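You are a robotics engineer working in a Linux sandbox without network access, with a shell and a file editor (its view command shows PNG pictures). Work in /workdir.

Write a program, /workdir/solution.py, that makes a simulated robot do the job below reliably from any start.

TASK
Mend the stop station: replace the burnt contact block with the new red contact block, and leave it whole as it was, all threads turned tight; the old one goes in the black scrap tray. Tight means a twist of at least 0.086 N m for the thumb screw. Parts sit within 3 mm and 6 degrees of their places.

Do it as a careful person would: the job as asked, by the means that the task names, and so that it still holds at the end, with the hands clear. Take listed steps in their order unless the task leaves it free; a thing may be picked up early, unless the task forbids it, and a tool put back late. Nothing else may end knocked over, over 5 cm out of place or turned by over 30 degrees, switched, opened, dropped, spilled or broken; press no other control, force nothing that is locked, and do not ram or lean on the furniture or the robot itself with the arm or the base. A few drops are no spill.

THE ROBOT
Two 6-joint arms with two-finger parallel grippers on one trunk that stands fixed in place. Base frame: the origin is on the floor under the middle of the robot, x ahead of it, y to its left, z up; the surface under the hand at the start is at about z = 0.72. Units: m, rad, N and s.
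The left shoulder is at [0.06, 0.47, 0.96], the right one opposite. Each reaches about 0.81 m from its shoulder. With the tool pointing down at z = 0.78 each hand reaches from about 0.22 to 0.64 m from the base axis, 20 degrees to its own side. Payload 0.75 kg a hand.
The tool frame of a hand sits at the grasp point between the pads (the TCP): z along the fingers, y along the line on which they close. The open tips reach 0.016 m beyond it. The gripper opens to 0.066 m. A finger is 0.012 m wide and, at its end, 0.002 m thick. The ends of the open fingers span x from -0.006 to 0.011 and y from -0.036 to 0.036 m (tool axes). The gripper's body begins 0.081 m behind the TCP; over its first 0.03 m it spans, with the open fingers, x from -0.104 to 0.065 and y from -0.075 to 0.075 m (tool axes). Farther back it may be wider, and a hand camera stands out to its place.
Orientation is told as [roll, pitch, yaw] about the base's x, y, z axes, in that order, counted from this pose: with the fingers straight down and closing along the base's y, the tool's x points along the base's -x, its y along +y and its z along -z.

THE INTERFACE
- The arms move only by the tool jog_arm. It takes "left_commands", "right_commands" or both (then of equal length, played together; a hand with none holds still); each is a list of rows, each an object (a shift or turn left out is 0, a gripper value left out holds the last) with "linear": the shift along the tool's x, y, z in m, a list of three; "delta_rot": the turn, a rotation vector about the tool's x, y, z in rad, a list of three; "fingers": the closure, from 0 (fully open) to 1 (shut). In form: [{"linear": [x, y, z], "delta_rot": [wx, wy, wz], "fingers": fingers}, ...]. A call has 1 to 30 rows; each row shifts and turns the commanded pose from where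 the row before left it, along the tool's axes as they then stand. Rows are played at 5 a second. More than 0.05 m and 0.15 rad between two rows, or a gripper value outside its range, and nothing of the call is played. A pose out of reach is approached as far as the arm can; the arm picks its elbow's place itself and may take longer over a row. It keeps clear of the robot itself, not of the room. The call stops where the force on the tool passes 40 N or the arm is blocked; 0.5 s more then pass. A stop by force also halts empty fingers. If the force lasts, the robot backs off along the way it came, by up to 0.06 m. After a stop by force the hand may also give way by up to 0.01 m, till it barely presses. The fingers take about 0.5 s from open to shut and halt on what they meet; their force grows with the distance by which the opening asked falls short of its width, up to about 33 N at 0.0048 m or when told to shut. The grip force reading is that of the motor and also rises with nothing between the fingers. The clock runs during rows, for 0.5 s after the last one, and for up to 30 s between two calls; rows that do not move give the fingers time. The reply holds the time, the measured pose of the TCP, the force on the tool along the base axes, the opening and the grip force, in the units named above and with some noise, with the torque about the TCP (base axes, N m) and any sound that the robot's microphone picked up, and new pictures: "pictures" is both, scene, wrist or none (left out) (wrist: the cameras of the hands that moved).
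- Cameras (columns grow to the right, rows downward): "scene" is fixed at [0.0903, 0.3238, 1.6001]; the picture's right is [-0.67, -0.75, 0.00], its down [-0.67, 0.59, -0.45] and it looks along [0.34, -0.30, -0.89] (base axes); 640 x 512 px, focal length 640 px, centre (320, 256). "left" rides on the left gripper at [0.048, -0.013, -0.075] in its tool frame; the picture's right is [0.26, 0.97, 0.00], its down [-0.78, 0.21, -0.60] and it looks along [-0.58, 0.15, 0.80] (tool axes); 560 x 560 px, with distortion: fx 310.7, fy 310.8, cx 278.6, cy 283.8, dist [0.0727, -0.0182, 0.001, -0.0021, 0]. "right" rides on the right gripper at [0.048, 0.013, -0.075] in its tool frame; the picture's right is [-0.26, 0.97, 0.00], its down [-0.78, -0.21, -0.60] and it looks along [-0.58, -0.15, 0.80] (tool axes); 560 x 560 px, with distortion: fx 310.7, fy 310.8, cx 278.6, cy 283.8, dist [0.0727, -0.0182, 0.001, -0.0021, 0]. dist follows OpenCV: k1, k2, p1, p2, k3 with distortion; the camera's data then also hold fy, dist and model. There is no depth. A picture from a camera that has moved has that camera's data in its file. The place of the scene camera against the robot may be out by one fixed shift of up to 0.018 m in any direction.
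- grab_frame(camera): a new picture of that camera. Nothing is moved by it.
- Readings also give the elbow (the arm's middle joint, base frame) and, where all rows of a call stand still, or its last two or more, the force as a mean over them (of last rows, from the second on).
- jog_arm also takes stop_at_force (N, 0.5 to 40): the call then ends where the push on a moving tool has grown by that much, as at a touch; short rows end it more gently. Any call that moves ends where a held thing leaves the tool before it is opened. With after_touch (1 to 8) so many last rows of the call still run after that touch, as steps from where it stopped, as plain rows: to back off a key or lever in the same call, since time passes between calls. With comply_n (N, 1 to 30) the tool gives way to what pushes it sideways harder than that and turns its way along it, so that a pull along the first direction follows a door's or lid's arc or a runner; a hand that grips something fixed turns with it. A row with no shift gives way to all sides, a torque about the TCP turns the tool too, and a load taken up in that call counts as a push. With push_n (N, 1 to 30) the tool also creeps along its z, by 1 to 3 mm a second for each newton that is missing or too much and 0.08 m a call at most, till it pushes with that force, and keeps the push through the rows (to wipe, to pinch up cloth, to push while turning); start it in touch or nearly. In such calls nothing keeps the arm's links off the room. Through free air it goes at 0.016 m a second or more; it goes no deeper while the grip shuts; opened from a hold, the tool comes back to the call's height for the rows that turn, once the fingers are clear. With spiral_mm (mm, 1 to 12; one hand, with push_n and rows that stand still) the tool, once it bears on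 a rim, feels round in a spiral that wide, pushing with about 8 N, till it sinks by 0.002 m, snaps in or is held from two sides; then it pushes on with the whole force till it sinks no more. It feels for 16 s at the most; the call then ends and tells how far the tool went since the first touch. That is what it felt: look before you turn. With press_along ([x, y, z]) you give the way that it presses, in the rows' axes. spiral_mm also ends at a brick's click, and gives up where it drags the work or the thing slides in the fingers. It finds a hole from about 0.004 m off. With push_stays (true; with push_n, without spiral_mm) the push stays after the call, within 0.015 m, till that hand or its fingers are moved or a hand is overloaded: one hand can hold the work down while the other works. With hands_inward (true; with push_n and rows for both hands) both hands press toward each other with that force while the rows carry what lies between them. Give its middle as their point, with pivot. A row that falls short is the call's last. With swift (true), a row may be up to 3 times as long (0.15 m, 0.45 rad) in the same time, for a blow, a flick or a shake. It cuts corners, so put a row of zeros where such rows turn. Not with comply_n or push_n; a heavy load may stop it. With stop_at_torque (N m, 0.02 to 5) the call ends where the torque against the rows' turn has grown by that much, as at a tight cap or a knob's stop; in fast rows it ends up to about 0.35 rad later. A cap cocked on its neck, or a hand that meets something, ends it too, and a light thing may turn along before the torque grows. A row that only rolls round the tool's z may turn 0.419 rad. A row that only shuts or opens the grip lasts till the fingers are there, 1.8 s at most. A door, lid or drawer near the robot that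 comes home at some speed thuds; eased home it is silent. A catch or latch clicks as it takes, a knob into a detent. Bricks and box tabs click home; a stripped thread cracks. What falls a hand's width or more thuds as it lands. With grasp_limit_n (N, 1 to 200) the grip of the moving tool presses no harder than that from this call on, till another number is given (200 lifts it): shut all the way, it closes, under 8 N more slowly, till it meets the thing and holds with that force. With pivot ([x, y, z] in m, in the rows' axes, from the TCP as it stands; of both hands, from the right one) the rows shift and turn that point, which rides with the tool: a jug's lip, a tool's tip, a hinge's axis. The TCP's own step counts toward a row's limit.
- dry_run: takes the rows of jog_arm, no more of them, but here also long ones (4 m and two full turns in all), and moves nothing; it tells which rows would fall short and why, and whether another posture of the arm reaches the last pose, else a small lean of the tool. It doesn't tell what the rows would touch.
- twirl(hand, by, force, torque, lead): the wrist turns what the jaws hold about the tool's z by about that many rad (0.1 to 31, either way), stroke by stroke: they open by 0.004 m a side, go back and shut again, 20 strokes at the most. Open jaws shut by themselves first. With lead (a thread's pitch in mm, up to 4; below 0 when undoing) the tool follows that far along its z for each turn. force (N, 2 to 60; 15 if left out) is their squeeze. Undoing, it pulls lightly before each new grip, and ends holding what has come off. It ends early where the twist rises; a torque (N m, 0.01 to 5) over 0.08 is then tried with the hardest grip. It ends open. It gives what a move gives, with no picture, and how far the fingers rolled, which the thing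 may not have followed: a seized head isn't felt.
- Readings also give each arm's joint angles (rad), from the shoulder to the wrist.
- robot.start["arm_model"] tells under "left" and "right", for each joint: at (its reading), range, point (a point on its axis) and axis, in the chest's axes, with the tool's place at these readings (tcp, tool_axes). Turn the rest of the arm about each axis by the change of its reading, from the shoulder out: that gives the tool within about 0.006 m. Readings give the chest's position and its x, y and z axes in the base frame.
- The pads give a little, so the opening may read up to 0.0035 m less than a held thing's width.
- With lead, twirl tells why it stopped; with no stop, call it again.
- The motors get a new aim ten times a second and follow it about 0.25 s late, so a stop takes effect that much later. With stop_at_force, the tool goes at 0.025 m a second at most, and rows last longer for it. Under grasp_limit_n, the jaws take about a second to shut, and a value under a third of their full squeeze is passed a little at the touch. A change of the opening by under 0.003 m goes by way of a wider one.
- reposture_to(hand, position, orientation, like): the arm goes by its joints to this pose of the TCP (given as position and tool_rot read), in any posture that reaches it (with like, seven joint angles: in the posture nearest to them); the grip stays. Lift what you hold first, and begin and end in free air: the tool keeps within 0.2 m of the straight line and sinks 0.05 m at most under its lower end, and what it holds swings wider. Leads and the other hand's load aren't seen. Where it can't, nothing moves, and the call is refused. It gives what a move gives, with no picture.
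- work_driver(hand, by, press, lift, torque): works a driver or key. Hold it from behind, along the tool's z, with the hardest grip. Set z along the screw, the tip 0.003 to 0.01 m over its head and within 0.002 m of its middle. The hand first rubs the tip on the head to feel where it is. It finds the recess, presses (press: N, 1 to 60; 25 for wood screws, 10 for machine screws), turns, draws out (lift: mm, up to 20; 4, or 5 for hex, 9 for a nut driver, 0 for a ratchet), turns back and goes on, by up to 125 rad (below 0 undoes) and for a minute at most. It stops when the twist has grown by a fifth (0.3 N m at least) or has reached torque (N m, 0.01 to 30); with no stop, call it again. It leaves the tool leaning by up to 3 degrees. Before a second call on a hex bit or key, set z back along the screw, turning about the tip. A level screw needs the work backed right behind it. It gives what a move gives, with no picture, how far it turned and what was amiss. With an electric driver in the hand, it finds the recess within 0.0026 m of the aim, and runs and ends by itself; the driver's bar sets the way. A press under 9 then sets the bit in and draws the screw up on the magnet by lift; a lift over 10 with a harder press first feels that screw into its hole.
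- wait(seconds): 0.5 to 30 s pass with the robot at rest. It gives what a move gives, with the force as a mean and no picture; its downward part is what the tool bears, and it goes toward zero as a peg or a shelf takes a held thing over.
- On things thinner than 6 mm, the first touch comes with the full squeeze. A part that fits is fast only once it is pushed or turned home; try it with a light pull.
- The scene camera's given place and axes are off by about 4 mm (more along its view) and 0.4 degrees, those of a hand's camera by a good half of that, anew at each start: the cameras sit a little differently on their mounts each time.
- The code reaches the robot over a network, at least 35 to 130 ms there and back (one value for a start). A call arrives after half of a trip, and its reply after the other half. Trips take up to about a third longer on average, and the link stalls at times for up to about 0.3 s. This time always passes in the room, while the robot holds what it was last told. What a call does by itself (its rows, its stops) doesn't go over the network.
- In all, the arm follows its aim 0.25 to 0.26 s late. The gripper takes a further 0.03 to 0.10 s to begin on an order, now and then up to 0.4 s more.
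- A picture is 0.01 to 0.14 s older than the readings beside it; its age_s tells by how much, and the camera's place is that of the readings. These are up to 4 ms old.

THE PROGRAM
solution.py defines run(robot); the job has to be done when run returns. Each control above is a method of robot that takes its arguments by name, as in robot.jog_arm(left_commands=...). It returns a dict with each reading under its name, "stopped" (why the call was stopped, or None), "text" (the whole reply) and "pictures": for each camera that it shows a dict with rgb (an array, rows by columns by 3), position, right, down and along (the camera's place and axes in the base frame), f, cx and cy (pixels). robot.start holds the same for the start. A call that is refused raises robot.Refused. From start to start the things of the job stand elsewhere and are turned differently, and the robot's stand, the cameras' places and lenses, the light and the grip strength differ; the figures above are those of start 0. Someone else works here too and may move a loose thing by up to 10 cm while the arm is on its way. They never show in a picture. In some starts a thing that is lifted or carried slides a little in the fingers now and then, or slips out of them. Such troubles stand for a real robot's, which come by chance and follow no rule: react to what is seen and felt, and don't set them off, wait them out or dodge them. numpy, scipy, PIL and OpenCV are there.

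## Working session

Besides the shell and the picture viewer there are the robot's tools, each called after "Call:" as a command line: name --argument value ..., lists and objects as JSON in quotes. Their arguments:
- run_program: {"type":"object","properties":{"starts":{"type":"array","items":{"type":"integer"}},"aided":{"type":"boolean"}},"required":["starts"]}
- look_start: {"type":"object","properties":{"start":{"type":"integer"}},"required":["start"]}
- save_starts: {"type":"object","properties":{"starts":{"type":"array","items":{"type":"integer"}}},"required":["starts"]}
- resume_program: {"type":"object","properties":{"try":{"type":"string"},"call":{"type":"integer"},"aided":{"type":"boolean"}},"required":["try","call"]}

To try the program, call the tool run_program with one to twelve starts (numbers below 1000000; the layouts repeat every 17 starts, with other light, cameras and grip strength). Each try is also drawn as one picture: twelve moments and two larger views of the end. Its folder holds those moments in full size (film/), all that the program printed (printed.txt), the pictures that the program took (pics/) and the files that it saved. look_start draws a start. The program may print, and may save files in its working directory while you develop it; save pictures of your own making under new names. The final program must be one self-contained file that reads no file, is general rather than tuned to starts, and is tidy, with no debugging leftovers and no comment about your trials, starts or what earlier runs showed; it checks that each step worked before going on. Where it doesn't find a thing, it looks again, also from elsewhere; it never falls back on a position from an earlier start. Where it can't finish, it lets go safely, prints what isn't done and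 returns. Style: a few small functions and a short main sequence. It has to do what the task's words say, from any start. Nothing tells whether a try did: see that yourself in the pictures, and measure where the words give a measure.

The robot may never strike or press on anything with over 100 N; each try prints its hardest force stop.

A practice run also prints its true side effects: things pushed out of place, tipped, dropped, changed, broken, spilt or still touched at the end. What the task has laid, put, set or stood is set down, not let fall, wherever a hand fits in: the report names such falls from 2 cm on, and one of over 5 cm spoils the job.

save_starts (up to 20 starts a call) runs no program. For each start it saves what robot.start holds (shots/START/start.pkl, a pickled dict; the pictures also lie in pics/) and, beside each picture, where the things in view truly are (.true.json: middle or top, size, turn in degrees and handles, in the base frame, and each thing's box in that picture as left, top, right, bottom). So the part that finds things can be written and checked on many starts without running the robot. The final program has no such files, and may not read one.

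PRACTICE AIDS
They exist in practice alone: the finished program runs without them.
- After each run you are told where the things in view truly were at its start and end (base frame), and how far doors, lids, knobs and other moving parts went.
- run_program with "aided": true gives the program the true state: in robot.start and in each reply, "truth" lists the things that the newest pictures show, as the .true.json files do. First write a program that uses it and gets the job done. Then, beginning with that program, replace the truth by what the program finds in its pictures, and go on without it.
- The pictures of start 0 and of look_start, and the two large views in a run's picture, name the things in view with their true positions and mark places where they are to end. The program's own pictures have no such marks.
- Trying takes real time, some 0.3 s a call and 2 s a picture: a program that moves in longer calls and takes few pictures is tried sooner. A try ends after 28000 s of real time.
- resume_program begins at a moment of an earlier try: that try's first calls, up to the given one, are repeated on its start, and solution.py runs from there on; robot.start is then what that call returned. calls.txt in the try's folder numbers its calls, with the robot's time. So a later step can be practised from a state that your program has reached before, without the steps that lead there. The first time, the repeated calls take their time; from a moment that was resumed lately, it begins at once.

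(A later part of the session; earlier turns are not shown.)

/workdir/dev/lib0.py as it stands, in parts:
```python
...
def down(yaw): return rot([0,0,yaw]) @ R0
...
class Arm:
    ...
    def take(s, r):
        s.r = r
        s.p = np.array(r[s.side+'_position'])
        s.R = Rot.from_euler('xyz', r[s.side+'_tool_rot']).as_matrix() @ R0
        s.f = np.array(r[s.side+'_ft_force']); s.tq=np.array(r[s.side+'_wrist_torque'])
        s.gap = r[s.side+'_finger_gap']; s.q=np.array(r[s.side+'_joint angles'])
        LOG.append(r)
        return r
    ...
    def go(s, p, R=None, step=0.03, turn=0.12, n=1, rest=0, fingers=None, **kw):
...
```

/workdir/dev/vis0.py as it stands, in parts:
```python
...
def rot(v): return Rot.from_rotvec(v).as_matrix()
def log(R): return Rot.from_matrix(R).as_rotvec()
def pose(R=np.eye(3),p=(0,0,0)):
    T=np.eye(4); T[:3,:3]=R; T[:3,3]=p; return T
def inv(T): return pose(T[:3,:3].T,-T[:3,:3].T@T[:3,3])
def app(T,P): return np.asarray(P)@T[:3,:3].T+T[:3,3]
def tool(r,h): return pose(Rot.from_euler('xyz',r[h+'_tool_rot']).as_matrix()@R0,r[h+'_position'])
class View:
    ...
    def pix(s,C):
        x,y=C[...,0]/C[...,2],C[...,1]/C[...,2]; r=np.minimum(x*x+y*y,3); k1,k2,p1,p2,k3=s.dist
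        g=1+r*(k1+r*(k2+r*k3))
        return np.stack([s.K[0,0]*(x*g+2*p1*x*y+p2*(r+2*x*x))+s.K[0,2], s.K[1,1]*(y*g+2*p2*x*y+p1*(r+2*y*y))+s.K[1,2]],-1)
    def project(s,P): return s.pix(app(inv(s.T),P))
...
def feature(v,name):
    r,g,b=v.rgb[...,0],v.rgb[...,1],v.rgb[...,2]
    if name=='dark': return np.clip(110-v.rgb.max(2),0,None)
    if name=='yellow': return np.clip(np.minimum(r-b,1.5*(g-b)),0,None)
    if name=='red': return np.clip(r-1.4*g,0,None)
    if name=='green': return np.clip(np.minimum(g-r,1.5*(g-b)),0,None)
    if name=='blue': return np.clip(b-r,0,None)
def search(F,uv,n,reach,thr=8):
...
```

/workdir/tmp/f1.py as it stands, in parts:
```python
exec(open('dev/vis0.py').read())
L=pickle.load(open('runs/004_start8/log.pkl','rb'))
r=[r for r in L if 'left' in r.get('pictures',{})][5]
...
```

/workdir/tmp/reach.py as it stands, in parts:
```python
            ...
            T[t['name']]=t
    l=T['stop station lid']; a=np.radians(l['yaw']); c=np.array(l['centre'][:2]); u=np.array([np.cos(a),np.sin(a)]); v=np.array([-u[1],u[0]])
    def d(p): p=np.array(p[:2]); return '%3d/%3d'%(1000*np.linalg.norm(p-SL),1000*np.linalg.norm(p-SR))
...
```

View /workdir/tmp/m.png

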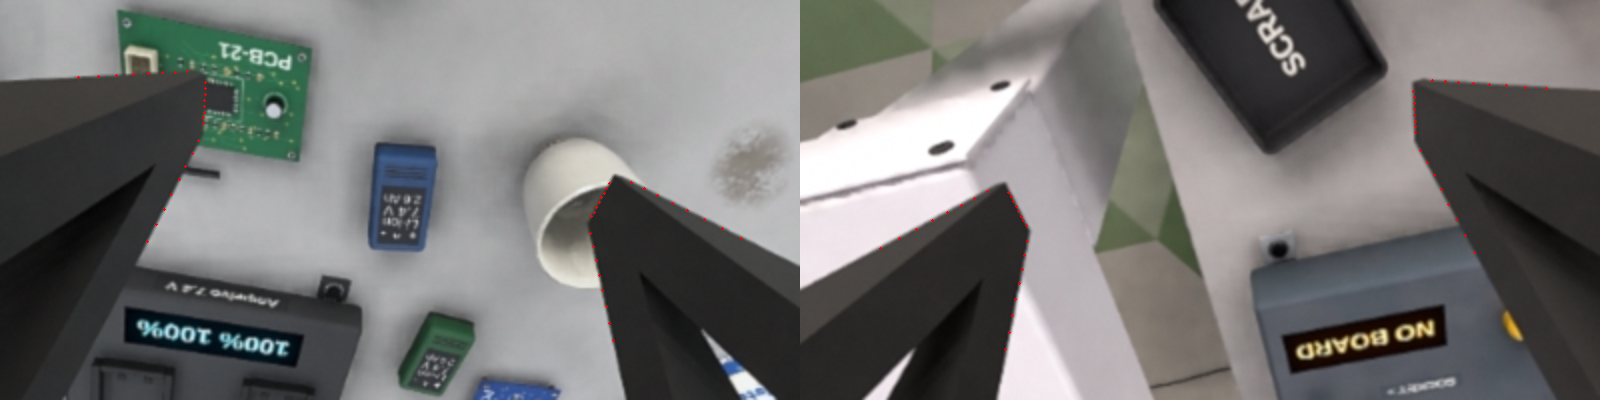

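```bash
cd /workdir; export OMP_NUM_THREADS=1; cat > tmp/f2.py <<'E'
exec(open('dev/vis0.py').read())
views=[]
for i in range(17):
    s=pickle.load(open(f'shots/{i}/start.pkl','rb'))
    for h in ['left','right']:
        v=View(s['pictures'][h]); v.T=inv(tool(s,h))@v.T; v.F=feature(v,'dark'); v.h=h; v.gap=0.066; views.append(v)
def model(g,gap):
    xa,xb,za,zb,sb,cx,cy,th,by,yb,xa2=g
    out=[]
    for s in (-1,1):
        y=s*gap/2
        A=np.array([xa,y,za]);B=np.array([xb,y+s*yb,zb]);A2=A+[xa2,s*th,0]
        for p,q,ts in [(A,B,np.linspace(.15,.85,8)),(B,B+[-sb,s*by,-0.025],np.linspace(.1,1,8)),(A2+[cx,s*cy,-0.025],A2,np.linspace(0,.9,8))]:
            out.append(np.stack([p+ts[:,None]*(q-p),p+(ts[:,None]+s*0.01)*(q-p)],1))
    return np.concatenate(out)
g=np.array([.008,-.0016,.016,.016,.004,.006,.008,.002,0,0,0]); g0=g.copy(); X=np.zeros((len(views),6)); n_=len(g)
def proj(v,x,P): return v.pix(app(inv(pose(v.T[:3,:3]@rot(x[3:]),v.T[:3,3]+x[:3])),P))
from scipy.sparse import lil_matrix
for reach in [14,10,6,4,3,3,3]:
    C=[]
    for v,x in zip(views,X):
        q=proj(v,x,model(g,v.gap)); d=q[:,1]-q[:,0]; d/=np.linalg.norm(d,axis=1)[:,None]; n=np.c_[-d[:,1],d[:,0]]
        off,ok=search(v.F,q[:,0],n,reach); C.append((q[:,0]+off[:,None]*n,n,ok))
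    for it in range(4):
        N=n_+6*len(views); H=np.zeros((N,N)); b=np.zeros(N); allr=[]
        M=model(g,.066)[:,0]; Md=[model(g+1e-6*e,.066)[:,0] for e in np.eye(n_)]
        for k,(v,x,c) in enumerate(zip(views,X,C)):
            f=lambda x,M:((proj(v,x,M)-c[0])*c[1]).sum(1)
            r=f(x,M); J=np.array([(f(x,m)-r)/1e-6 for m in Md]+[(f(x+1e-6*e,M)-r)/1e-6 for e in np.eye(6)]).T
            w=c[2]/(1+(r/(0.15*reach))**2)/0.5**2; ix=np.r_[np.arange(n_),n_+6*k+np.arange(6)]
            H[np.ix_(ix,ix)]+=J.T@(J*w[:,None]); b[ix]+=J.T@(w*r); allr.append(r[c[2]])
        W=np.r_[np.full(n_,1/.003**2),np.tile(1/np.array([.002,.002,.002,.003,.003,.003])**2,len(views))]
        dz=-np.linalg.solve(H+np.diag(W),b+W*np.r_[g-g0,X.ravel()]); g=g+dz[:n_]; X=X+dz[n_:].reshape(-1,6)
    print(reach,g*1e3,np.median(abs(np.concatenate(allr))),np.mean([c[2].mean() for c in C]))
print(X[0::2].mean(0)*1e3,X[0::2].std(0)*1e3); print(X[1::2].mean(0)*1e3,X[1::2].std(0)*1e3)
Pc=np.array([v.T[:3,3] for v in views]); print('given',Pc[0::2].mean(0),Pc[0::2].std(0)*1e3,Pc[1::2].mean(0),Pc[1::2].std(0)*1e3)
Pc+=X[:,:3]; print('fitted',Pc[0::2].mean(0),Pc[0::2].std(0)*1e3,Pc[1::2].mean(0),Pc[1::2].std(0)*1e3)
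print(np.c_[X*1e3][:18])
E
time python3 tmp/f2.py
```

```text
14 [ 6.8108 -1.7137 16.503  16.2164  7.7778  5.241  10.1381  3.7071  1.8094 -0.0962  0.4338] 0.15713835222102845 0.9350490196078431
10 [ 8.0012 -1.5732 16.4489 16.0534  8.4573  5.2302 10.2056  2.6498  2.1609 -0.1772 -0.4343] 0.12158056646587043 0.9479166666666666
6 [ 8.0981 -1.5344 16.4027 15.9917  8.4446  5.207  10.252   2.3444  2.1502 -0.2    -0.423 ] 0.11661549463689105 0.9411764705882353
4 [ 7.9428 -1.5479 16.4081 16.0103  8.4564  5.2084 10.2649  2.3863  2.1575 -0.1925 -0.2827] 0.10980257886398581 0.9387254901960783
3 [ 7.8419 -1.5527 16.4099 16.0194  8.4908  5.1999 10.2996  2.4751  2.1773 -0.1916 -0.2057] 0.10721644725687457 0.9375
3 [ 7.8947 -1.5522 16.4098 16.0175  8.5006  5.1956 10.315   2.4776  2.1828 -0.1931 -0.2602] 0.1088546536827993 0.935049019607843
3 [ 7.9011 -1.5527 16.4098 16.0179  8.501   5.1951 10.3161  2.4772  2.183  -0.1928 -0.2666] 0.10893123578668679 0.935049019607843
[-0.0896  0.8396 -0.3114  0.1488 -0.1265 -0.3902] [2.0259 1.4285 1.8472 1.3014 1.1707 2.6375]
[ 0.091  -0.1482  0.3002 -0.1189 -0.5638  0.4495] [1.8309 1.4371 1.9269 0.5938 1.0832 2.352 ]
given [ 0.0479 -0.013  -0.0746] [0.6571 0.5918 0.1355] [ 0.0471  0.0124 -0.0743] [0.7002 0.8821 0.1892]
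fitted [ 0.0478 -0.0122 -0.0749] [1.9898 1.2687 1.9072] [ 0.0472  0.0122 -0.074 ] [1.6615 1.3445 2.0226]
[[-1.9036 -1.6688 -0.7638 -1.5401 -1.6629  4.0982]
 [ 0.5373  3.3331  2.2419  0.3944 -1.979   0.6412]
 [-2.746  -0.774  -0.5021 -0.7255 -0.9845 -1.4579]
 [ 1.2697 -0.3509 -0.6673  0.2411 -1.928  -1.0753]
 [-0.6188  1.9885 -1.4801  0.2524  0.1126 -0.3541]
 [ 1.0259 -2.8972 -1.0242  0.0667 -1.713  -3.5205]
 [ 1.806  -0.2843 -2.1491  0.6567 -0.244  -3.3342]
 [ 1.2421 -1.0842  1.3864  0.2292 -0.4638  0.487 ]
 [ 1.8893 -1.298  -2.249   1.3242 -1.2178  1.2563]
 [ 0.6016  1.306   1.1058 -0.598   0.2554 -1.7123]
 [ 2.055   1.8831 -3.8864 -2.6432  0.8492  2.8525]
 [-1.7561 -0.0889  1.0034  0.0524  0.2476  0.6552]
 [-1.8677  0.529   1.1589 -0.3454 -0.7066 -3.8981]
 [-1.8738  0.9682  1.1674 -1.1714  2.3882 -1.9195]
 [ 4.1364  0.7026  1.1898  2.1195 -0.6505  2.683 ]
 [-4.4351 -0.9205  4.3557  0.0547 -0.8917  0.0577]
 [-0.391   1.0661 -0.5433 -1.2703 -0.4162  1.0871]
 [ 0.2112  0.4903 -2.4257  0.0353  0.3835  2.6752]]
real	0m19.855s
user	0m3.225s
sys	0m15.180s
```

```bash
cd /workdir; cat >> dev/vis0.py <<'E'
def finger_edges(gap):
    out=[]
    for s in (-1,1):
        y=s*gap/2
        A=np.array([.0079,y,.0164]);B=np.array([-.00155,y-s*.0002,.016]);A2=A+[-.00027,s*.0025,0]
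        for p,q,ts in [(A,B,np.linspace(.15,.85,8)),(B,B+[-.0085,s*.0022,-0.025],np.linspace(.1,1,8)),(A2+[.0052,s*.0103,-0.025],A2,np.linspace(0,.9,8))]:
            out.append(np.stack([p+ts[:,None]*(q-p),p+(ts[:,None]+s*0.01)*(q-p)],1))
    return np.concatenate(out)
def finger_hulls(gap):
    return [np.array([[.009,s*(gap/2-.0005),.017],[-.003,s*(gap/2-.0005),.017],[.009,s*(gap/2+.003),.017],[-.024,s*(gap/2+.003),-.05],[.022,s*(gap/2+.03),-.05],[.026,s*(gap/2+.002),-.045],[-.015,s*(gap/2+.03),-.05]]) for s in(-1,1)]
def cam_shift(r,h):
    v=View(r['pictures'][h]); T0=inv(tool(r,h))@v.T; F=feature(v,'dark'); x=np.zeros(3); M=finger_edges(0.066)
    for reach in [14,10,6,4,3,3]:
        pr=lambda x,P: v.pix(app(inv(T0),P-x))
        q=pr(x,M); d=q[:,1]-q[:,0]; d/=np.linalg.norm(d,axis=1)[:,None]; n=np.c_[-d[:,1],d[:,0]]
        off,ok=search(F,q[:,0],n,reach); tg=q[:,0]+off[:,None]*n
        x=least_squares(lambda x:np.r_[((pr(x*1e-3,M[:,0])-tg)*n).sum(1)*ok,x*.05],x*1e3,loss='cauchy',f_scale=.15*reach).x*1e-3
    return x
def ring(c,r,z,n=32):
    a=np.arange(n)*2*np.pi/n
    return np.c_[c[0]+r*np.cos(a),c[1]+r*np.sin(a),np.full(n,z)]
def box(x,y,z0,z1,c=(0,0)): return np.array([[c[0]+a*x,c[1]+b*y,z] for a in(-1,1) for b in(-1,1) for z in(z0,z1)])
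def inside(hull,uv,margin):
    e=np.roll(hull,-1,0)-hull; n=np.c_[e[:,1],-e[:,0]]/(np.linalg.norm(e,axis=1)[:,None]+1e-12)
    return (np.einsum('ijk,jk->ij',uv[:,None]-hull[None],n)<margin).all(1)
def hull(C):
    z=np.maximum(C[:,2:],0.004); xy=C[:,:2]/z
    i=cv2.convexHull(xy.astype(np.float32),returnPoints=False)[:,0]
    return i,xy[i]
E
cat > tmp/g1.py <<'E'
exec(open('dev/vis0.py').read())
names='lx ly z0 z1 rb zb1 rb2 zb2 rr zr1 zr2 rr3 zr3 rr4 zr4'.split()
g=np.array([105,36,22,54,12.5,72,10,75,19,73,80,15,84,8,86.])*1e-3; g0=g.copy()
def parts(g):
    lx,ly,z0,z1,rb,zb1,rb2,zb2,rr,zr1,zr2,rr3,zr3,rr4,zr4=g
    btn=lambda x:np.r_[ring((x,0),rb,.067),ring((x,0),rb,zb1),ring((x,0),rb2,zb2)]
    c=(-.05,0)
    P=[('yellow',box(lx,ly,z0,z1)),('green',btn(0)),('blue',btn(.05)),('red',np.r_[ring(c,.012,.067),ring(c,rr,zr1),ring(c,rr,zr2),ring(c,rr3,zr3),ring(c,rr4,zr4)])]
    P+=[(None,np.r_[ring((x,y),.008,.054,12),ring((x,y),.008,.072,12)]) for x in(-.095,.095) for y in(-.026,.026)]
    P+=[(None,np.r_[ring((x,0),.015,.054,12),ring((x,0),.015,.056,12)]) for x in(-.05,0,.05)]
    return P
def samples(v,T,P,fing):
    Tc=inv(v.T)@T; H=[hull(app(Tc,p)) for _,p in P]; dist=[np.linalg.norm(app(Tc,p).mean(0)) for _,p in P]; FH=[hull(app(inv(v.T),f))[1] for f in fing]; out=[]
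    for k,(col,p) in enumerate(P):
        if col is None: continue
        i,xy=H[k]; j=np.roll(i,-1)
        m=np.maximum(1,np.minimum(np.linalg.norm(np.roll(xy,-1,0)-xy,axis=1)*v.K[0,0]/6,80).astype(int))
        I,J=np.repeat(i,m),np.repeat(j,m); t=np.concatenate([(np.arange(a)+.5)/a for a in m])[:,None]
        C=app(Tc,p[I]*(1-t)+p[J]*t); C2=app(Tc,p[I]*(.99-t)+p[J]*(t+.01)); uv=v.pix(C); d=v.pix(C2)-uv; n=np.c_[d[:,1],-d[:,0]]/np.linalg.norm(d,axis=1)[:,None]
        xy=C[:,:2]/C[:,2:]; ok=(C[:,2]>.02)&(uv>6).all(1)&(uv<np.array(v.rgb.shape[1::-1])-7).all(1)&(np.linalg.norm(xy,axis=1)<1.3)
        for l in range(1,len(P)):
            if l!=k and (k==0 or (dist[l]<dist[k] and l<8)): ok&=~inside(H[l][1],xy,.008)
        for f in FH: ok&=~inside(f,xy,.01)
        out.append((k,col,I[ok],J[ok],t[ok],uv[ok],n[ok]))
    return out
def load(run,hs):
    L=pickle.load(open(f'runs/{run}/log.pkl','rb')); lid=[t for t in L[0]['truth'] if t['name']=='stop station lid'][0]
    T=pose(rot([0,0,np.radians(lid['yaw'])]),lid['centre'][:2]+[.72]); out=[]
    for h in hs:
        sh=cam_shift(L[0],h); print(h,sh*1e3)
        for r in L[2:]:
            if h in r.get('pictures',{}):
                v=View(r['pictures'][h]); v.tool=tool(r,h); v.T[:3,3]+=v.tool[:3,:3]@sh; v.gap=r[h+'_finger_gap']; v.true=T; v.q=r[h+'_joint angles']; v.h=h
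                v.F={c:feature(v,c).astype(np.float16).astype(np.float32) for c in['yellow','red','green','blue']}; v.fing=[app(v.tool,f) for f in finger_hulls(v.gap)]; out.append(v)
    return out
def track(v,T,P,reaches,sp=.01,sr=.06):
    T0=T; piv=v.tool[:3,3]; x=np.zeros(6)
    mk=lambda x: pose(rot(x[3:]),piv+x[:3]-rot(x[3:])@piv)@T0
    for reach in reaches:
        S=samples(v,mk(x),P,v.fing); pts=[];tg=[];nn=[];C=[]; tot=0
        for k,col,I,J,t,uv,n in S:
            if not len(I): continue
            off,ok=search(v.F[col],uv,n,reach); p=P[k][1]; tot+=len(I)
            pts.append((p[I]*(1-t)+p[J]*t)[ok]); tg.append((uv+off[:,None]*n)[ok]); nn.append(n[ok]); C.append((k,I[ok],J[ok],t[ok]))
        if not tot: return None
        pts,tg,nn=map(np.concatenate,(pts,tg,nn)); W=1/np.array([sp]*3+[sr]*3)**2
        if len(pts)<10: return None
        f=lambda x:((v.project(app(mk(x),pts))-tg)*nn).sum(1)
        for it in range(4):
            r=f(x); Jm=np.array([(f(x+1e-6*e)-r)/1e-6 for e in np.eye(6)]).T; s=max(.5,.25*reach); w=1/(1+(r/s)**2)/(4*s*s)
            x=x-np.linalg.solve(Jm.T@(Jm*w[:,None])+np.diag(W),Jm.T@(w*r)+W*x)
    v.C=(C,tg,nn); v.r=f(x); v.tot=tot; v.sd=np.sqrt(np.diag(np.linalg.inv(Jm.T@(Jm*w[:,None])+np.diag(W))))
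    return mk(x)
def draw(v,T,P):
    im=v.rgb[...,::-1].astype(np.uint8).copy()
    for k,col,I,J,t,uv,n in samples(v,T,P,v.fing):
        for p in uv: cv2.circle(im,tuple(np.round(p).astype(int)),1,(255,0,255),-1)
    for f in v.fing: cv2.polylines(im,[v.pix(np.c_[hull(app(inv(v.T),f))[1],np.ones(len(hull(app(inv(v.T),f))[1]))]).astype(np.int32)],True,(0,255,255))
    return im
if __name__=='__main__':
  V=load('003_start0',['left'])+load('004_start8',['left'])[:20]
  P=parts(g)
  for v in V: v.fit=track(v,v.true,P,[40,40,25,25,15,10,6,4,3])
  V=[v for v in V if v.fit is not None]
  for rnd in range(4):
    good=[v for v in V if (abs(v.r)<1.5).sum()>.6*v.tot]; n_=len(g); H=np.diag(np.full(n_,1/.002**2)); b=H@(g-g0)
    Ps=[parts(g)]+[parts(g+1e-6*e) for e in np.eye(n_)]
    for v in good:
        C,tg,nn=v.C; pts=lambda P:np.concatenate([P[k][1][I]*(1-t)+P[k][1][J]*t for k,I,J,t in C])
        f=lambda x,p:((v.project(app(v.fit@pose(rot(x[3:]),x[:3]),p))-tg)*nn).sum(1); p0=pts(Ps[0]); z=np.zeros(6); r=f(z,p0)
        Jg=np.array([(f(z,pts(Q))-r)/1e-6 for Q in Ps[1:]]).T; Jx=np.array([(f(1e-6*e,p0)-r)/1e-6 for e in np.eye(6)]).T; w=1/(1+(r/.7)**2)
        A=Jx.T@(Jx*w[:,None])+np.eye(6)*100; B=Jg.T@(Jx*w[:,None]); H+=Jg.T@(Jg*w[:,None])-B@np.linalg.solve(A,B.T); b+=Jg.T@(w*r)-B@np.linalg.solve(A,Jx.T@(w*r))
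    H[2,2]+=1e10; b[2]+=1e10*(g[2]-.022)
    g=g-np.linalg.solve(H,b); P=parts(g); print(len(good),dict(zip(names,np.round(g*1e3,2).tolist())))
    for v in V: v.fit=track(v,v.fit,P,[6,4,3,3])
  for i,v in enumerate(V):
    true=v.true@inv(v.fit)@v.tool
    print(i,v.tool[:3,3],'q',np.round(v.q,2)[[0,1,3,5,6]],'d',np.round((true[:3,3]-v.tool[:3,3])*1e3,1),np.round(np.degrees(log(true[:3,:3]@v.tool[:3,:3].T)),2),'n %d/%d med %.2f'%((abs(v.r)<1).sum(),v.tot,np.median(abs(v.r))),np.round(v.sd[:3].max()*1e3,1),np.round(np.degrees(v.sd[3:].max()),2))
  cv2.imwrite('tmp/m.png',np.hstack([draw(V[i],V[i].fit,P) for i in(8,19,23)]))
E
export OMP_NUM_THREADS=1; time python3 tmp/g1.py
```

```text
left [-2.139  -1.8258 -1.0412]
left [-0.4779  1.0563 -0.6092]
34 {'lx': 105.24, 'ly': 36.08, 'z0': 22.01, 'z1': 55.79, 'rb': 12.34, 'zb1': 73.06, 'rb2': 10.58, 'zb2': 75.46, 'rr': 18.7, 'zr1': 73.33, 'zr2': 81.01, 'rr3': 14.88, 'zr3': 84.43, 'rr4': 8.58, 'zr4': 86.29}
34 {'lx': 105.24, 'ly': 36.07, 'z0': 22.01, 'z1': 56.38, 'rb': 12.32, 'zb1': 73.39, 'rb2': 10.83, 'zb2': 75.53, 'rr': 18.7, 'zr1': 73.65, 'zr2': 81.34, 'rr3': 14.88, 'zr3': 84.38, 'rr4': 8.91, 'zr4': 86.35}
34 {'lx': 105.23, 'ly': 36.07, 'z0': 22.01, 'z1': 56.6, 'rb': 12.31, 'zb1': 73.56, 'rb2': 10.99, 'zb2': 75.54, 'rr': 18.7, 'zr1': 73.84, 'zr2': 81.5, 'rr3': 15.07, 'zr3': 84.21, 'rr4': 9.4, 'zr4': 86.36}
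34 {'lx': 105.22, 'ly': 36.07, 'z0': 22.01, 'z1': 56.7, 'rb': 12.31, 'zb1': 73.64, 'rb2': 11.09, 'zb2': 75.52, 'rr': 18.71, 'zr1': 73.94, 'zr2': 81.59, 'rr3': 15.35, 'zr3': 84.01, 'rr4': 9.75, 'zr4': 86.36}
0 [0.3685 0.1787 0.9544] q [0.76 0.26 1.59 1.29 0.36] d [3.1 0.1 1.1] [ 2.2  -0.97  0.06] n 202/206 med 0.14 0.9 0.28
1 [0.3699 0.1767 0.9059] q [0.76 0.32 1.67 1.14 0.36] d [2.3 0.  0.9] [ 2.09 -0.95 -0.21] n 220/226 med 0.12 0.5 0.19
2 [0.3715 0.1762 0.8544] q [0.76 0.4  1.73 1.   0.36] d [1.5 0.2 0.4] [ 1.9  -1.02 -0.47] n 225/229 med 0.07 0.2 0.14
3 [0.3686 0.23   0.8435] q [0.66 0.33 1.89 0.93 0.27] d [ 2.3 -0.4  1.1] [ 2.1  -0.69 -0.62] n 151/156 med 0.07 0.4 0.28
4 [0.3669 0.1311 0.8503] q [0.84 0.5  1.58 1.06 0.44] d [1.1 0.2 0.2] [ 1.81 -1.3  -0.4 ] n 211/220 med 0.10 0.3 0.23
5 [0.3694 0.1783 0.8425] q [0.76 0.43 1.73 1.   0.37] d [ 1.8 -0.4  0.4] [ 1.87 -1.01 -0.53] n 207/211 med 0.08 0.2 0.14
6 [0.3688 0.1789 0.8422] q [0.76 0.42 1.74 0.99 0.36] d [1.7 0.2 0.2] [ 1.9  -0.98 -0.56] n 199/206 med 0.06 0.2 0.14
7 [0.3682 0.1796 0.8426] q [0.76 0.42 1.74 1.   0.36] d [1.8 0.2 0.5] [ 1.89 -0.97 -0.57] n 198/203 med 0.08 0.2 0.13
8 [0.3683 0.1795 0.8428] q [0.76 0.42 1.74 1.   0.36] d [1.8 0.2 0.6] [ 1.88 -0.98 -0.57] n 194/199 med 0.07 0.2 0.14
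9 [0.3685 0.1793 0.8429] q [0.76 0.42 1.74 0.99 0.36] d [1.4 0.2 0.3] [ 1.89 -0.99 -0.54] n 204/208 med 0.07 0.2 0.14
10 [0.3686 0.1795 0.8472] q [0.76 0.4  1.75 0.98 1.16] d [ 0.9 -1.   0.1] [ 2.01 -1.2  -0.56] n 196/201 med 0.10 0.3 0.27
11 [0.3684 0.1798 0.847 ] q [0.76 0.4  1.75 0.98 1.93] d [ 1.6 -2.   0.3] [ 2.18 -1.07 -0.45] n 208/216 med 0.09 0.3 0.25
12 [0.3671 0.1804 0.8462] q [ 0.76  0.4   1.76  0.98 -0.43] d [2.6 0.4 0.6] [ 1.75 -0.84 -0.51] n 199/211 med 0.07 0.2 0.16
13 [0.3667 0.1807 0.8462] q [ 0.76  0.4   1.76  0.98 -1.2 ] d [3.5 0.3 0.3] [ 1.71 -0.78 -0.47] n 228/240 med 0.09 0.2 0.2
14 [0.4621 0.1113 0.9492] q [0.73 0.7  0.88 1.56 0.4 ] d [1.  0.4 1.2] [-0.38  0.98  3.65] n 203/208 med 0.13 0.9 0.28
15 [0.4608 0.1084 0.9131] q [0.7  1.07 0.32 1.99 0.4 ] d [0.5 1.4 0.9] [0.11 0.38 3.31] n 188/192 med 0.07 1.0 0.44
16 [0.4621 0.1067 0.8772] q [0.7  1.08 0.43 1.89 0.39] d [0.8 1.2 1.4] [0.13 0.41 3.44] n 190/197 med 0.08 0.6 0.35
17 [0.4067 0.1288 0.8583] q [0.79 0.53 1.49 1.06 0.48] d [0.4 1.5 2.5] [-0.17  1.48  4.21] n 163/177 med 0.22 0.6 0.32
18 [0.3812 0.1403 0.8079] q [0.82 0.53 1.69 0.83 0.52] d [-1.4  3.6  4.8] [-0.49  2.28  3.94] n 111/145 med 0.43 0.8 0.41
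19 [0.3818 0.1394 0.7666] q [0.82 0.63 1.69 0.75 0.52] d [-3.1  4.2  3.7] [-0.46  1.55  3.95] n 109/165 med 0.52 0.6 0.36
20 [0.4235 0.21   0.7588] q [0.63 0.61 1.74 0.71 0.33] d [-2.7  3.2  1.2] [-0.72  0.12  4.8 ] n 72/91 med 0.19 0.6 0.66
21 [0.3707 0.0551 0.7676] q [0.95 0.78 1.38 0.91 0.65] d [-1.2  3.8  1.6] [0.12 1.19 4.21] n 99/143 med 0.42 0.5 0.33
22 [0.363  0.0625 0.8427] q [0.96 0.63 1.36 1.1  0.65] d [1.  2.1 3.6] [0.09 2.14 3.86] n 135/144 med 0.34 1.1 0.47
23 [0.4119 0.0246 0.84  ] q [0.92 0.84 0.99 1.24 0.61] d [0.4 1.5 1.1] [-0.24  1.08  3.94] n 115/125 med 0.14 0.6 0.36
24 [0.4626 0.006  0.8455] q [0.87 1.18 0.3  1.58 0.54] d [1.8 2.  0.5] [-1.23  1.27  3.22] n 121/131 med 0.13 0.4 0.32
25 [0.4597 0.009  0.8363] q [0.87 1.16 0.38 1.55 2.1 ] d [2.  1.7 3.6] [-1.02  0.05  3.69] n 183/214 med 0.21 0.4 0.25
26 [ 0.4321 -0.0202  0.8428] q [0.94 1.23 0.22 1.62 2.17] d [1.7 1.  1.6] [-0.64  0.69  3.46] n 177/198 med 0.33 0.6 0.41
27 [ 0.435  -0.0226  0.7966] q [0.94 1.25 0.34 1.48 2.17] d [2.2 0.7 1.6] [-0.62  0.9   3.64] n 175/214 med 0.41 0.5 0.32
28 [0.4457 0.0306 0.8602] q [0.87 0.92 0.76 1.4  2.11] d [1.5 2.1 1.2] [-0.62  0.78  3.8 ] n 197/220 med 0.18 0.6 0.4
29 [0.5071 0.2152 0.8616] q [0.52 0.62 1.33 1.13 0.2 ] d [-1.3  0.8  2.1] [-0.42  0.5   4.19] n 108/116 med 0.10 0.6 0.45
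30 [0.4865 0.2238 0.8288] q [0.53 0.59 1.49 0.99 0.21] d [-1.   2.2  1.8] [-0.78  0.86  4.26] n 88/88 med 0.06 0.8 0.76
31 [0.5316 0.2035 0.8452] q [0.52 0.71 1.21 1.13 0.19] d [-1.   1.4  2.3] [-0.32  0.38  4.29] n 86/87 med 0.07 0.7 0.6
32 [0.5268 0.2643 0.8312] q [ 0.42  0.64  1.39  1.04 -1.48] d [-1.2  4.5  2.1] [-1.32  0.78  4.27] n 157/168 med 0.38 0.7 0.42
33 [0.5433 0.3138 0.8296] q [ 0.31  0.64  1.4   1.03 -1.59] d [-1.4  4.7  2.8] [-1.41  0.53  4.26] n 142/154 med 0.34 1.0 0.46
real	0m38.169s
user	0m13.439s
sys	0m23.586s
```

View /workdir/tmp/m.png

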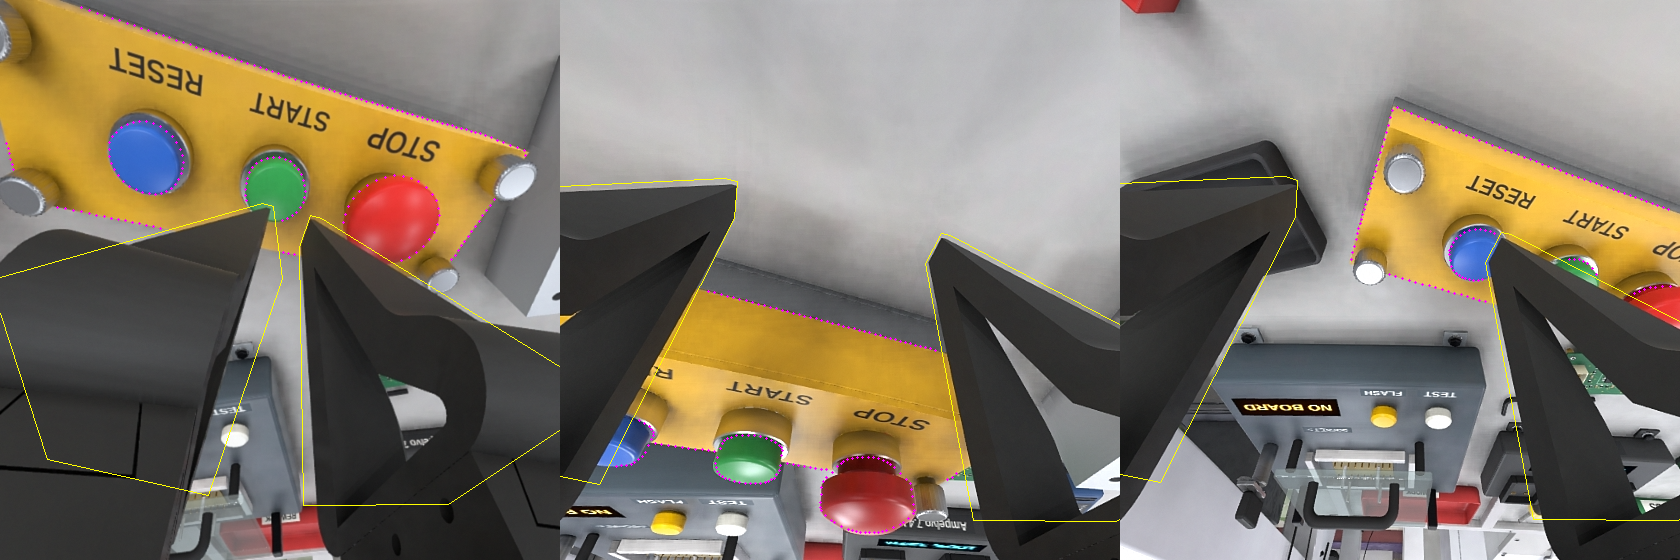

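```bash
cd /workdir; python3 - <<'E'
s=open('tmp/g1.py').read()
s=s.replace("rr4 zr4'.split()","rr4 zr4 zb0 rr0 zr0'.split()")
s=s.replace("g=np.array([105,36,22,54,12.5,72,10,75,19,73,80,15,84,8,86.])","g=np.array([105.2,36.1,22,56.5,12.3,73.5,11,75.5,18.7,74,81.5,15.3,84,9.7,86.3,67,12,67])")
s=s.replace("rr4,zr4=g","rr4,zr4,zb0,rr0,zr0=g").replace("ring((x,0),rb,.067)","ring((x,0),rb,zb0)").replace("ring(c,.012,.067)","ring(c,rr0,zr0)")
s=s.replace("H[2,2]+=1e10; b[2]+=1e10*(g[2]-.022)","H[7,7]+=1e10; b[7]+=1e10*(g[7]-.0752)").replace("range(4):\n    good","range(8):\n    good").replace("1/.002**2","1/.004**2").replace("print(len(good),","rnd==7 and print(len(good),")
s=s.replace("np.hstack([draw(V[i],V[i].fit,P) for i in(8,19,23)])","np.hstack([cv2.resize(draw(V[i],V[i].fit,P)[250:,:400],None,fx=2,fy=2) for i in(19,20)])")
open('tmp/g1.py','w').write(s)
E
export OMP_NUM_THREADS=1; python3 tmp/g1.py | cut -c1-330 | awk 'NR<4 || NR>12'
```

```text
left [-2.139  -1.8258 -1.0412]
left [-0.4779  1.0563 -0.6092]
34 {'lx': 104.87, 'ly': 35.92, 'z0': 23.65, 'z1': 57.02, 'rb': 12.22, 'zb1': 73.65, 'rb2': 11.27, 'zb2': 75.2, 'rr': 18.68, 'zr1': 73.73, 'zr2': 81.36, 'rr3': 17.68, 'zr3': 82.41, 'rr4': 10.18, 'zr4': 86.19, 'zb0': 66.33, 'rr0': 13.24, 'zr0': 66.63}
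9 [0.3685 0.1793 0.8429] q [0.76 0.42 1.74 0.99 0.36] d [1.2 0.2 0.1] [ 1.83 -1.26 -0.54] n 202/206 med 0.08 0.2 0.14
10 [0.3686 0.1795 0.8472] q [0.76 0.4  1.75 0.98 1.16] d [ 0.7 -1.  -0.2] [ 2.04 -1.42 -0.53] n 199/204 med 0.10 0.3 0.27
11 [0.3684 0.1798 0.847 ] q [0.76 0.4  1.75 0.98 1.93] d [ 1.7 -2.2 -0. ] [ 2.33 -1.   -0.46] n 209/217 med 0.10 0.3 0.26
12 [0.3671 0.1804 0.8462] q [ 0.76  0.4   1.76  0.98 -0.43] d [2.4 0.5 0.3] [ 1.62 -1.05 -0.53] n 200/212 med 0.07 0.3 0.16
13 [0.3667 0.1807 0.8462] q [ 0.76  0.4   1.76  0.98 -1.2 ] d [3.5 0.4 0. ] [ 1.58 -0.84 -0.49] n 227/239 med 0.11 0.2 0.21
14 [0.4621 0.1113 0.9492] q [0.73 0.7  0.88 1.56 0.4 ] d [0.6 0.5 0.7] [-0.43  0.79  3.65] n 203/208 med 0.12 0.9 0.28
15 [0.4608 0.1084 0.9131] q [0.7  1.07 0.32 1.99 0.4 ] d [0.2 1.5 0.4] [0.07 0.25 3.31] n 187/191 med 0.08 1.1 0.45
16 [0.4621 0.1067 0.8772] q [0.7  1.08 0.43 1.89 0.39] d [0.7 1.3 1. ] [0.08 0.3  3.44] n 189/196 med 0.10 0.6 0.37
17 [0.4067 0.1288 0.8583] q [0.79 0.53 1.49 1.06 0.48] d [-0.   1.9  1.1] [-0.56  0.77  4.15] n 169/181 med 0.10 0.6 0.31
18 [0.3812 0.1403 0.8079] q [0.82 0.53 1.69 0.83 0.52] d [-0.1  2.6  0.7] [-0.43  0.67  4.42] n 138/151 med 0.14 0.7 0.36
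19 [0.3818 0.1394 0.7666] q [0.82 0.63 1.69 0.75 0.52] d [0.1 3.1 0.9] [-0.38  0.49  4.56] n 145/169 med 0.15 0.5 0.34
20 [0.4235 0.21   0.7588] q [0.63 0.61 1.74 0.71 0.33] d [-0.7  3.   1.3] [-0.44  0.29  4.52] n 80/89 med 0.17 0.5 0.57
21 [0.3707 0.0551 0.7676] q [0.95 0.78 1.38 0.91 0.65] d [0.9 3.  0.2] [-0.27  0.74  4.43] n 112/143 med 0.14 0.4 0.28
22 [0.363  0.0625 0.8427] q [0.96 0.63 1.36 1.1  0.65] d [1.4 1.8 1.5] [-0.08  1.45  4.12] n 141/143 med 0.16 1.0 0.43
23 [0.4119 0.0246 0.84  ] q [0.92 0.84 0.99 1.24 0.61] d [ 0.3  1.8 -0.1] [-0.36  0.5   3.98] n 122/126 med 0.10 0.6 0.35
24 [0.4626 0.006  0.8455] q [0.87 1.18 0.3  1.58 0.54] d [ 1.7  1.9 -0.1] [-0.99  0.9   3.35] n 124/133 med 0.09 0.4 0.33
25 [0.4597 0.009  0.8363] q [0.87 1.16 0.38 1.55 2.1 ] d [1.9 2.2 2.5] [-0.84  0.18  3.61] n 195/214 med 0.28 0.4 0.26
26 [ 0.4321 -0.0202  0.8428] q [0.94 1.23 0.22 1.62 2.17] d [2.  2.  0.4] [-0.47  0.84  3.45] n 191/200 med 0.18 0.6 0.4
27 [ 0.435  -0.0226  0.7966] q [0.94 1.25 0.34 1.48 2.17] d [2.6 2.2 0.2] [-0.41  0.76  3.68] n 195/214 med 0.20 0.4 0.28
28 [0.4457 0.0306 0.8602] q [0.87 0.92 0.76 1.4  2.11] d [1.5 2.1 0.2] [-0.34  0.78  3.8 ] n 203/220 med 0.13 0.6 0.4
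29 [0.5071 0.2152 0.8616] q [0.52 0.62 1.33 1.13 0.2 ] d [-1.3  0.9  1.1] [-0.72  0.41  4.19] n 107/117 med 0.07 0.6 0.45
30 [0.4865 0.2238 0.8288] q [0.53 0.59 1.49 0.99 0.21] d [-1.   1.9  0.9] [-1.06  0.54  4.23] n 88/88 med 0.06 0.8 0.78
31 [0.5316 0.2035 0.8452] q [0.52 0.71 1.21 1.13 0.19] d [-0.9  1.5  1.4] [-0.69  0.29  4.2 ] n 85/86 med 0.06 0.7 0.63
32 [0.5268 0.2643 0.8312] q [ 0.42  0.64  1.39  1.04 -1.48] d [-1.8  2.6  1.2] [-1.31  0.64  4.2 ] n 169/169 med 0.16 0.6 0.39
33 [0.5433 0.3138 0.8296] q [ 0.31  0.64  1.4   1.03 -1.59] d [-2.   2.3  1.7] [-1.38  0.56  4.25] n 157/158 med 0.13 0.8 0.41
```

View /workdir/tmp/m.png

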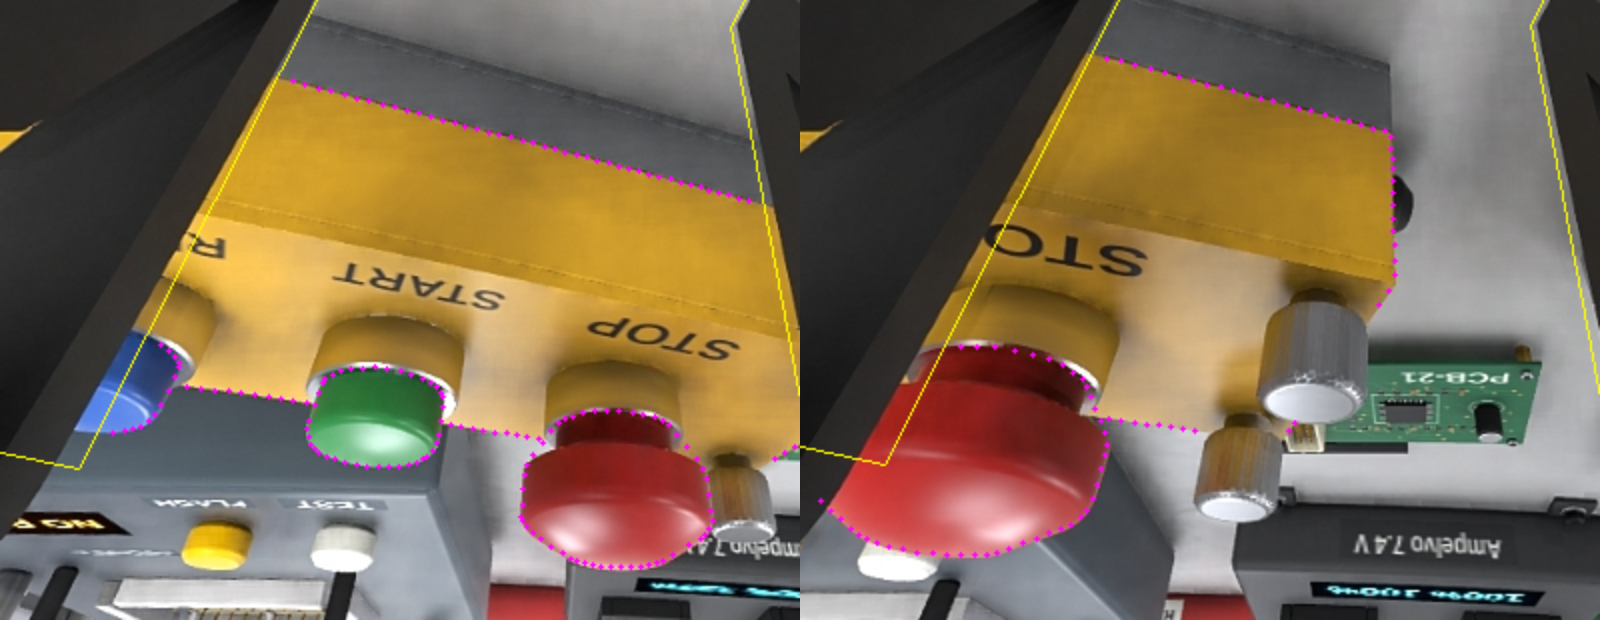

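```bash
cd /workdir; cat > dev/kin0.py <<'E'
JOINTS=[0,1,3,4,5,6]
class Chain:
    def __init__(s,start,h):
        m=start['arm_model'][h]; c=np.array(start['chest position'])
        s.q0=np.array(m['at'])[JOINTS]; s.pt=np.array(m['point'])[JOINTS]+c; s.ax=np.array(m['axis'])[JOINTS]; s.ax/=np.linalg.norm(s.ax,axis=1)[:,None]
        s.range=np.array(m['range'])[JOINTS]; s.T0=pose(Rot.from_matrix(np.array(m['tool_axes']).T).as_matrix(),m['tcp']+c)
    def fk(s,q):
        T=np.eye(4); A=[];P=[]
        for R,p,a in zip(Rot.from_rotvec(s.ax*(q-s.q0)[:,None]).as_matrix(),s.pt,s.ax):
            A.append(T[:3,:3]@a); P.append(app(T,p)); T=T@pose(R,p-R@p)
        T=T@s.T0; A=np.array(A)
        return T,np.r_[np.cross(A,T[:3,3]-P).T,A.T]
    def ik(s,T,q):
        for _ in range(40):
            U,J=s.fk(q); e=np.r_[T[:3,3]-U[:3,3],log(T[:3,:3]@U[:3,:3].T)]
            if abs(e).max()<1e-6: break
            d=np.linalg.solve(J.T@J+1e-6*np.eye(6),J.T@e); q=q+d/max(1,abs(d).max()/.4)
        return q
E
cat > tmp/k1.py <<'E'
exec(open('dev/vis0.py').read()); exec(open('dev/kin0.py').read())
L=pickle.load(open('runs/004_start8/log.pkl','rb'))
for h in['left','right']:
    C=Chain(L[0],h); E=[]
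    for r in L:
        q=np.array(r[h+'_joint angles'])[JOINTS]; T=tool(r,h); U=C.fk(q)[0]; E.append(np.r_[T[:3,3]-U[:3,3],log(T[:3,:3]@U[:3,:3].T)]*1e3)
    print(np.mean(E,0),np.std(E,0))
    print(C.fk(np.zeros(6))[0])
E
python3 tmp/k1.py
cat > dev/e3.py <<'E'
def run(robot):
    out=[]
    L=Arm(robot,'left'); R=Arm(robot,'right')
    R.go([0.3,-0.2,1.0])
    C=Chain(robot.start,'left')
    for tgt in [(0.35,0.25,0.88),(0.42,0.04,0.88)]:
        L.go(tgt,down(0),rest=1)
        q0=C.ik(pose(L.cR,L.cp),L.q[JOINTS])
        for a in [0.03,0.025,0.02,0.015,0.01,0.005,0,-.005,-.01,-.015,-.02,-.03,-.02,-.015,-.01,-.005,0,.005,.01,.015,.02,.03,-.03,.03]:
            q=q0+a*np.array([1,1,1,2,2,2]); T=C.fk(q)[0]
            L.go(T[:3,3],T[:3,:3])
            qm=C.ik(pose(L.R,L.p),L.q[JOINTS])
            print('%6.3f'%a,np.round((qm-q0)*1e3,1),np.round((q-qm)*1e3,1))
        for k in range(3):
            L.take(robot.wait(seconds=2)); qm=C.ik(pose(L.R,L.p),L.q[JOINTS]); print('wait  ',np.round((qm-q0)*1e3,1),np.round((q-qm)*1e3,1))
E
cat dev/lib0.py dev/vis0.py dev/kin0.py dev/e3.py > solution.py
```

```text
[ 0.0165 -0.1099  0.1196 -0.0276 -0.0891 -0.2045] [0.2567 0.2824 0.2848 0.9027 0.9891 1.0554]
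[[ 1.      0.0007 -0.0007  0.1195]
 [-0.0007  1.     -0.0001  0.4701]
 [ 0.0007  0.0001  1.      1.7599]
 [ 0.      0.      0.      1.    ]]
[ 0.0499 -0.1299  0.0011 -0.3841  0.0694  0.3   ] [0.2634 0.1926 0.2647 0.6833 0.9357 1.0449]
[[ 1.     -0.0008 -0.001   0.1194]
 [ 0.0008  1.      0.     -0.47  ]
 [ 0.001  -0.      1.      1.7598]
 [ 0.      0.      0.      1.    ]]
```

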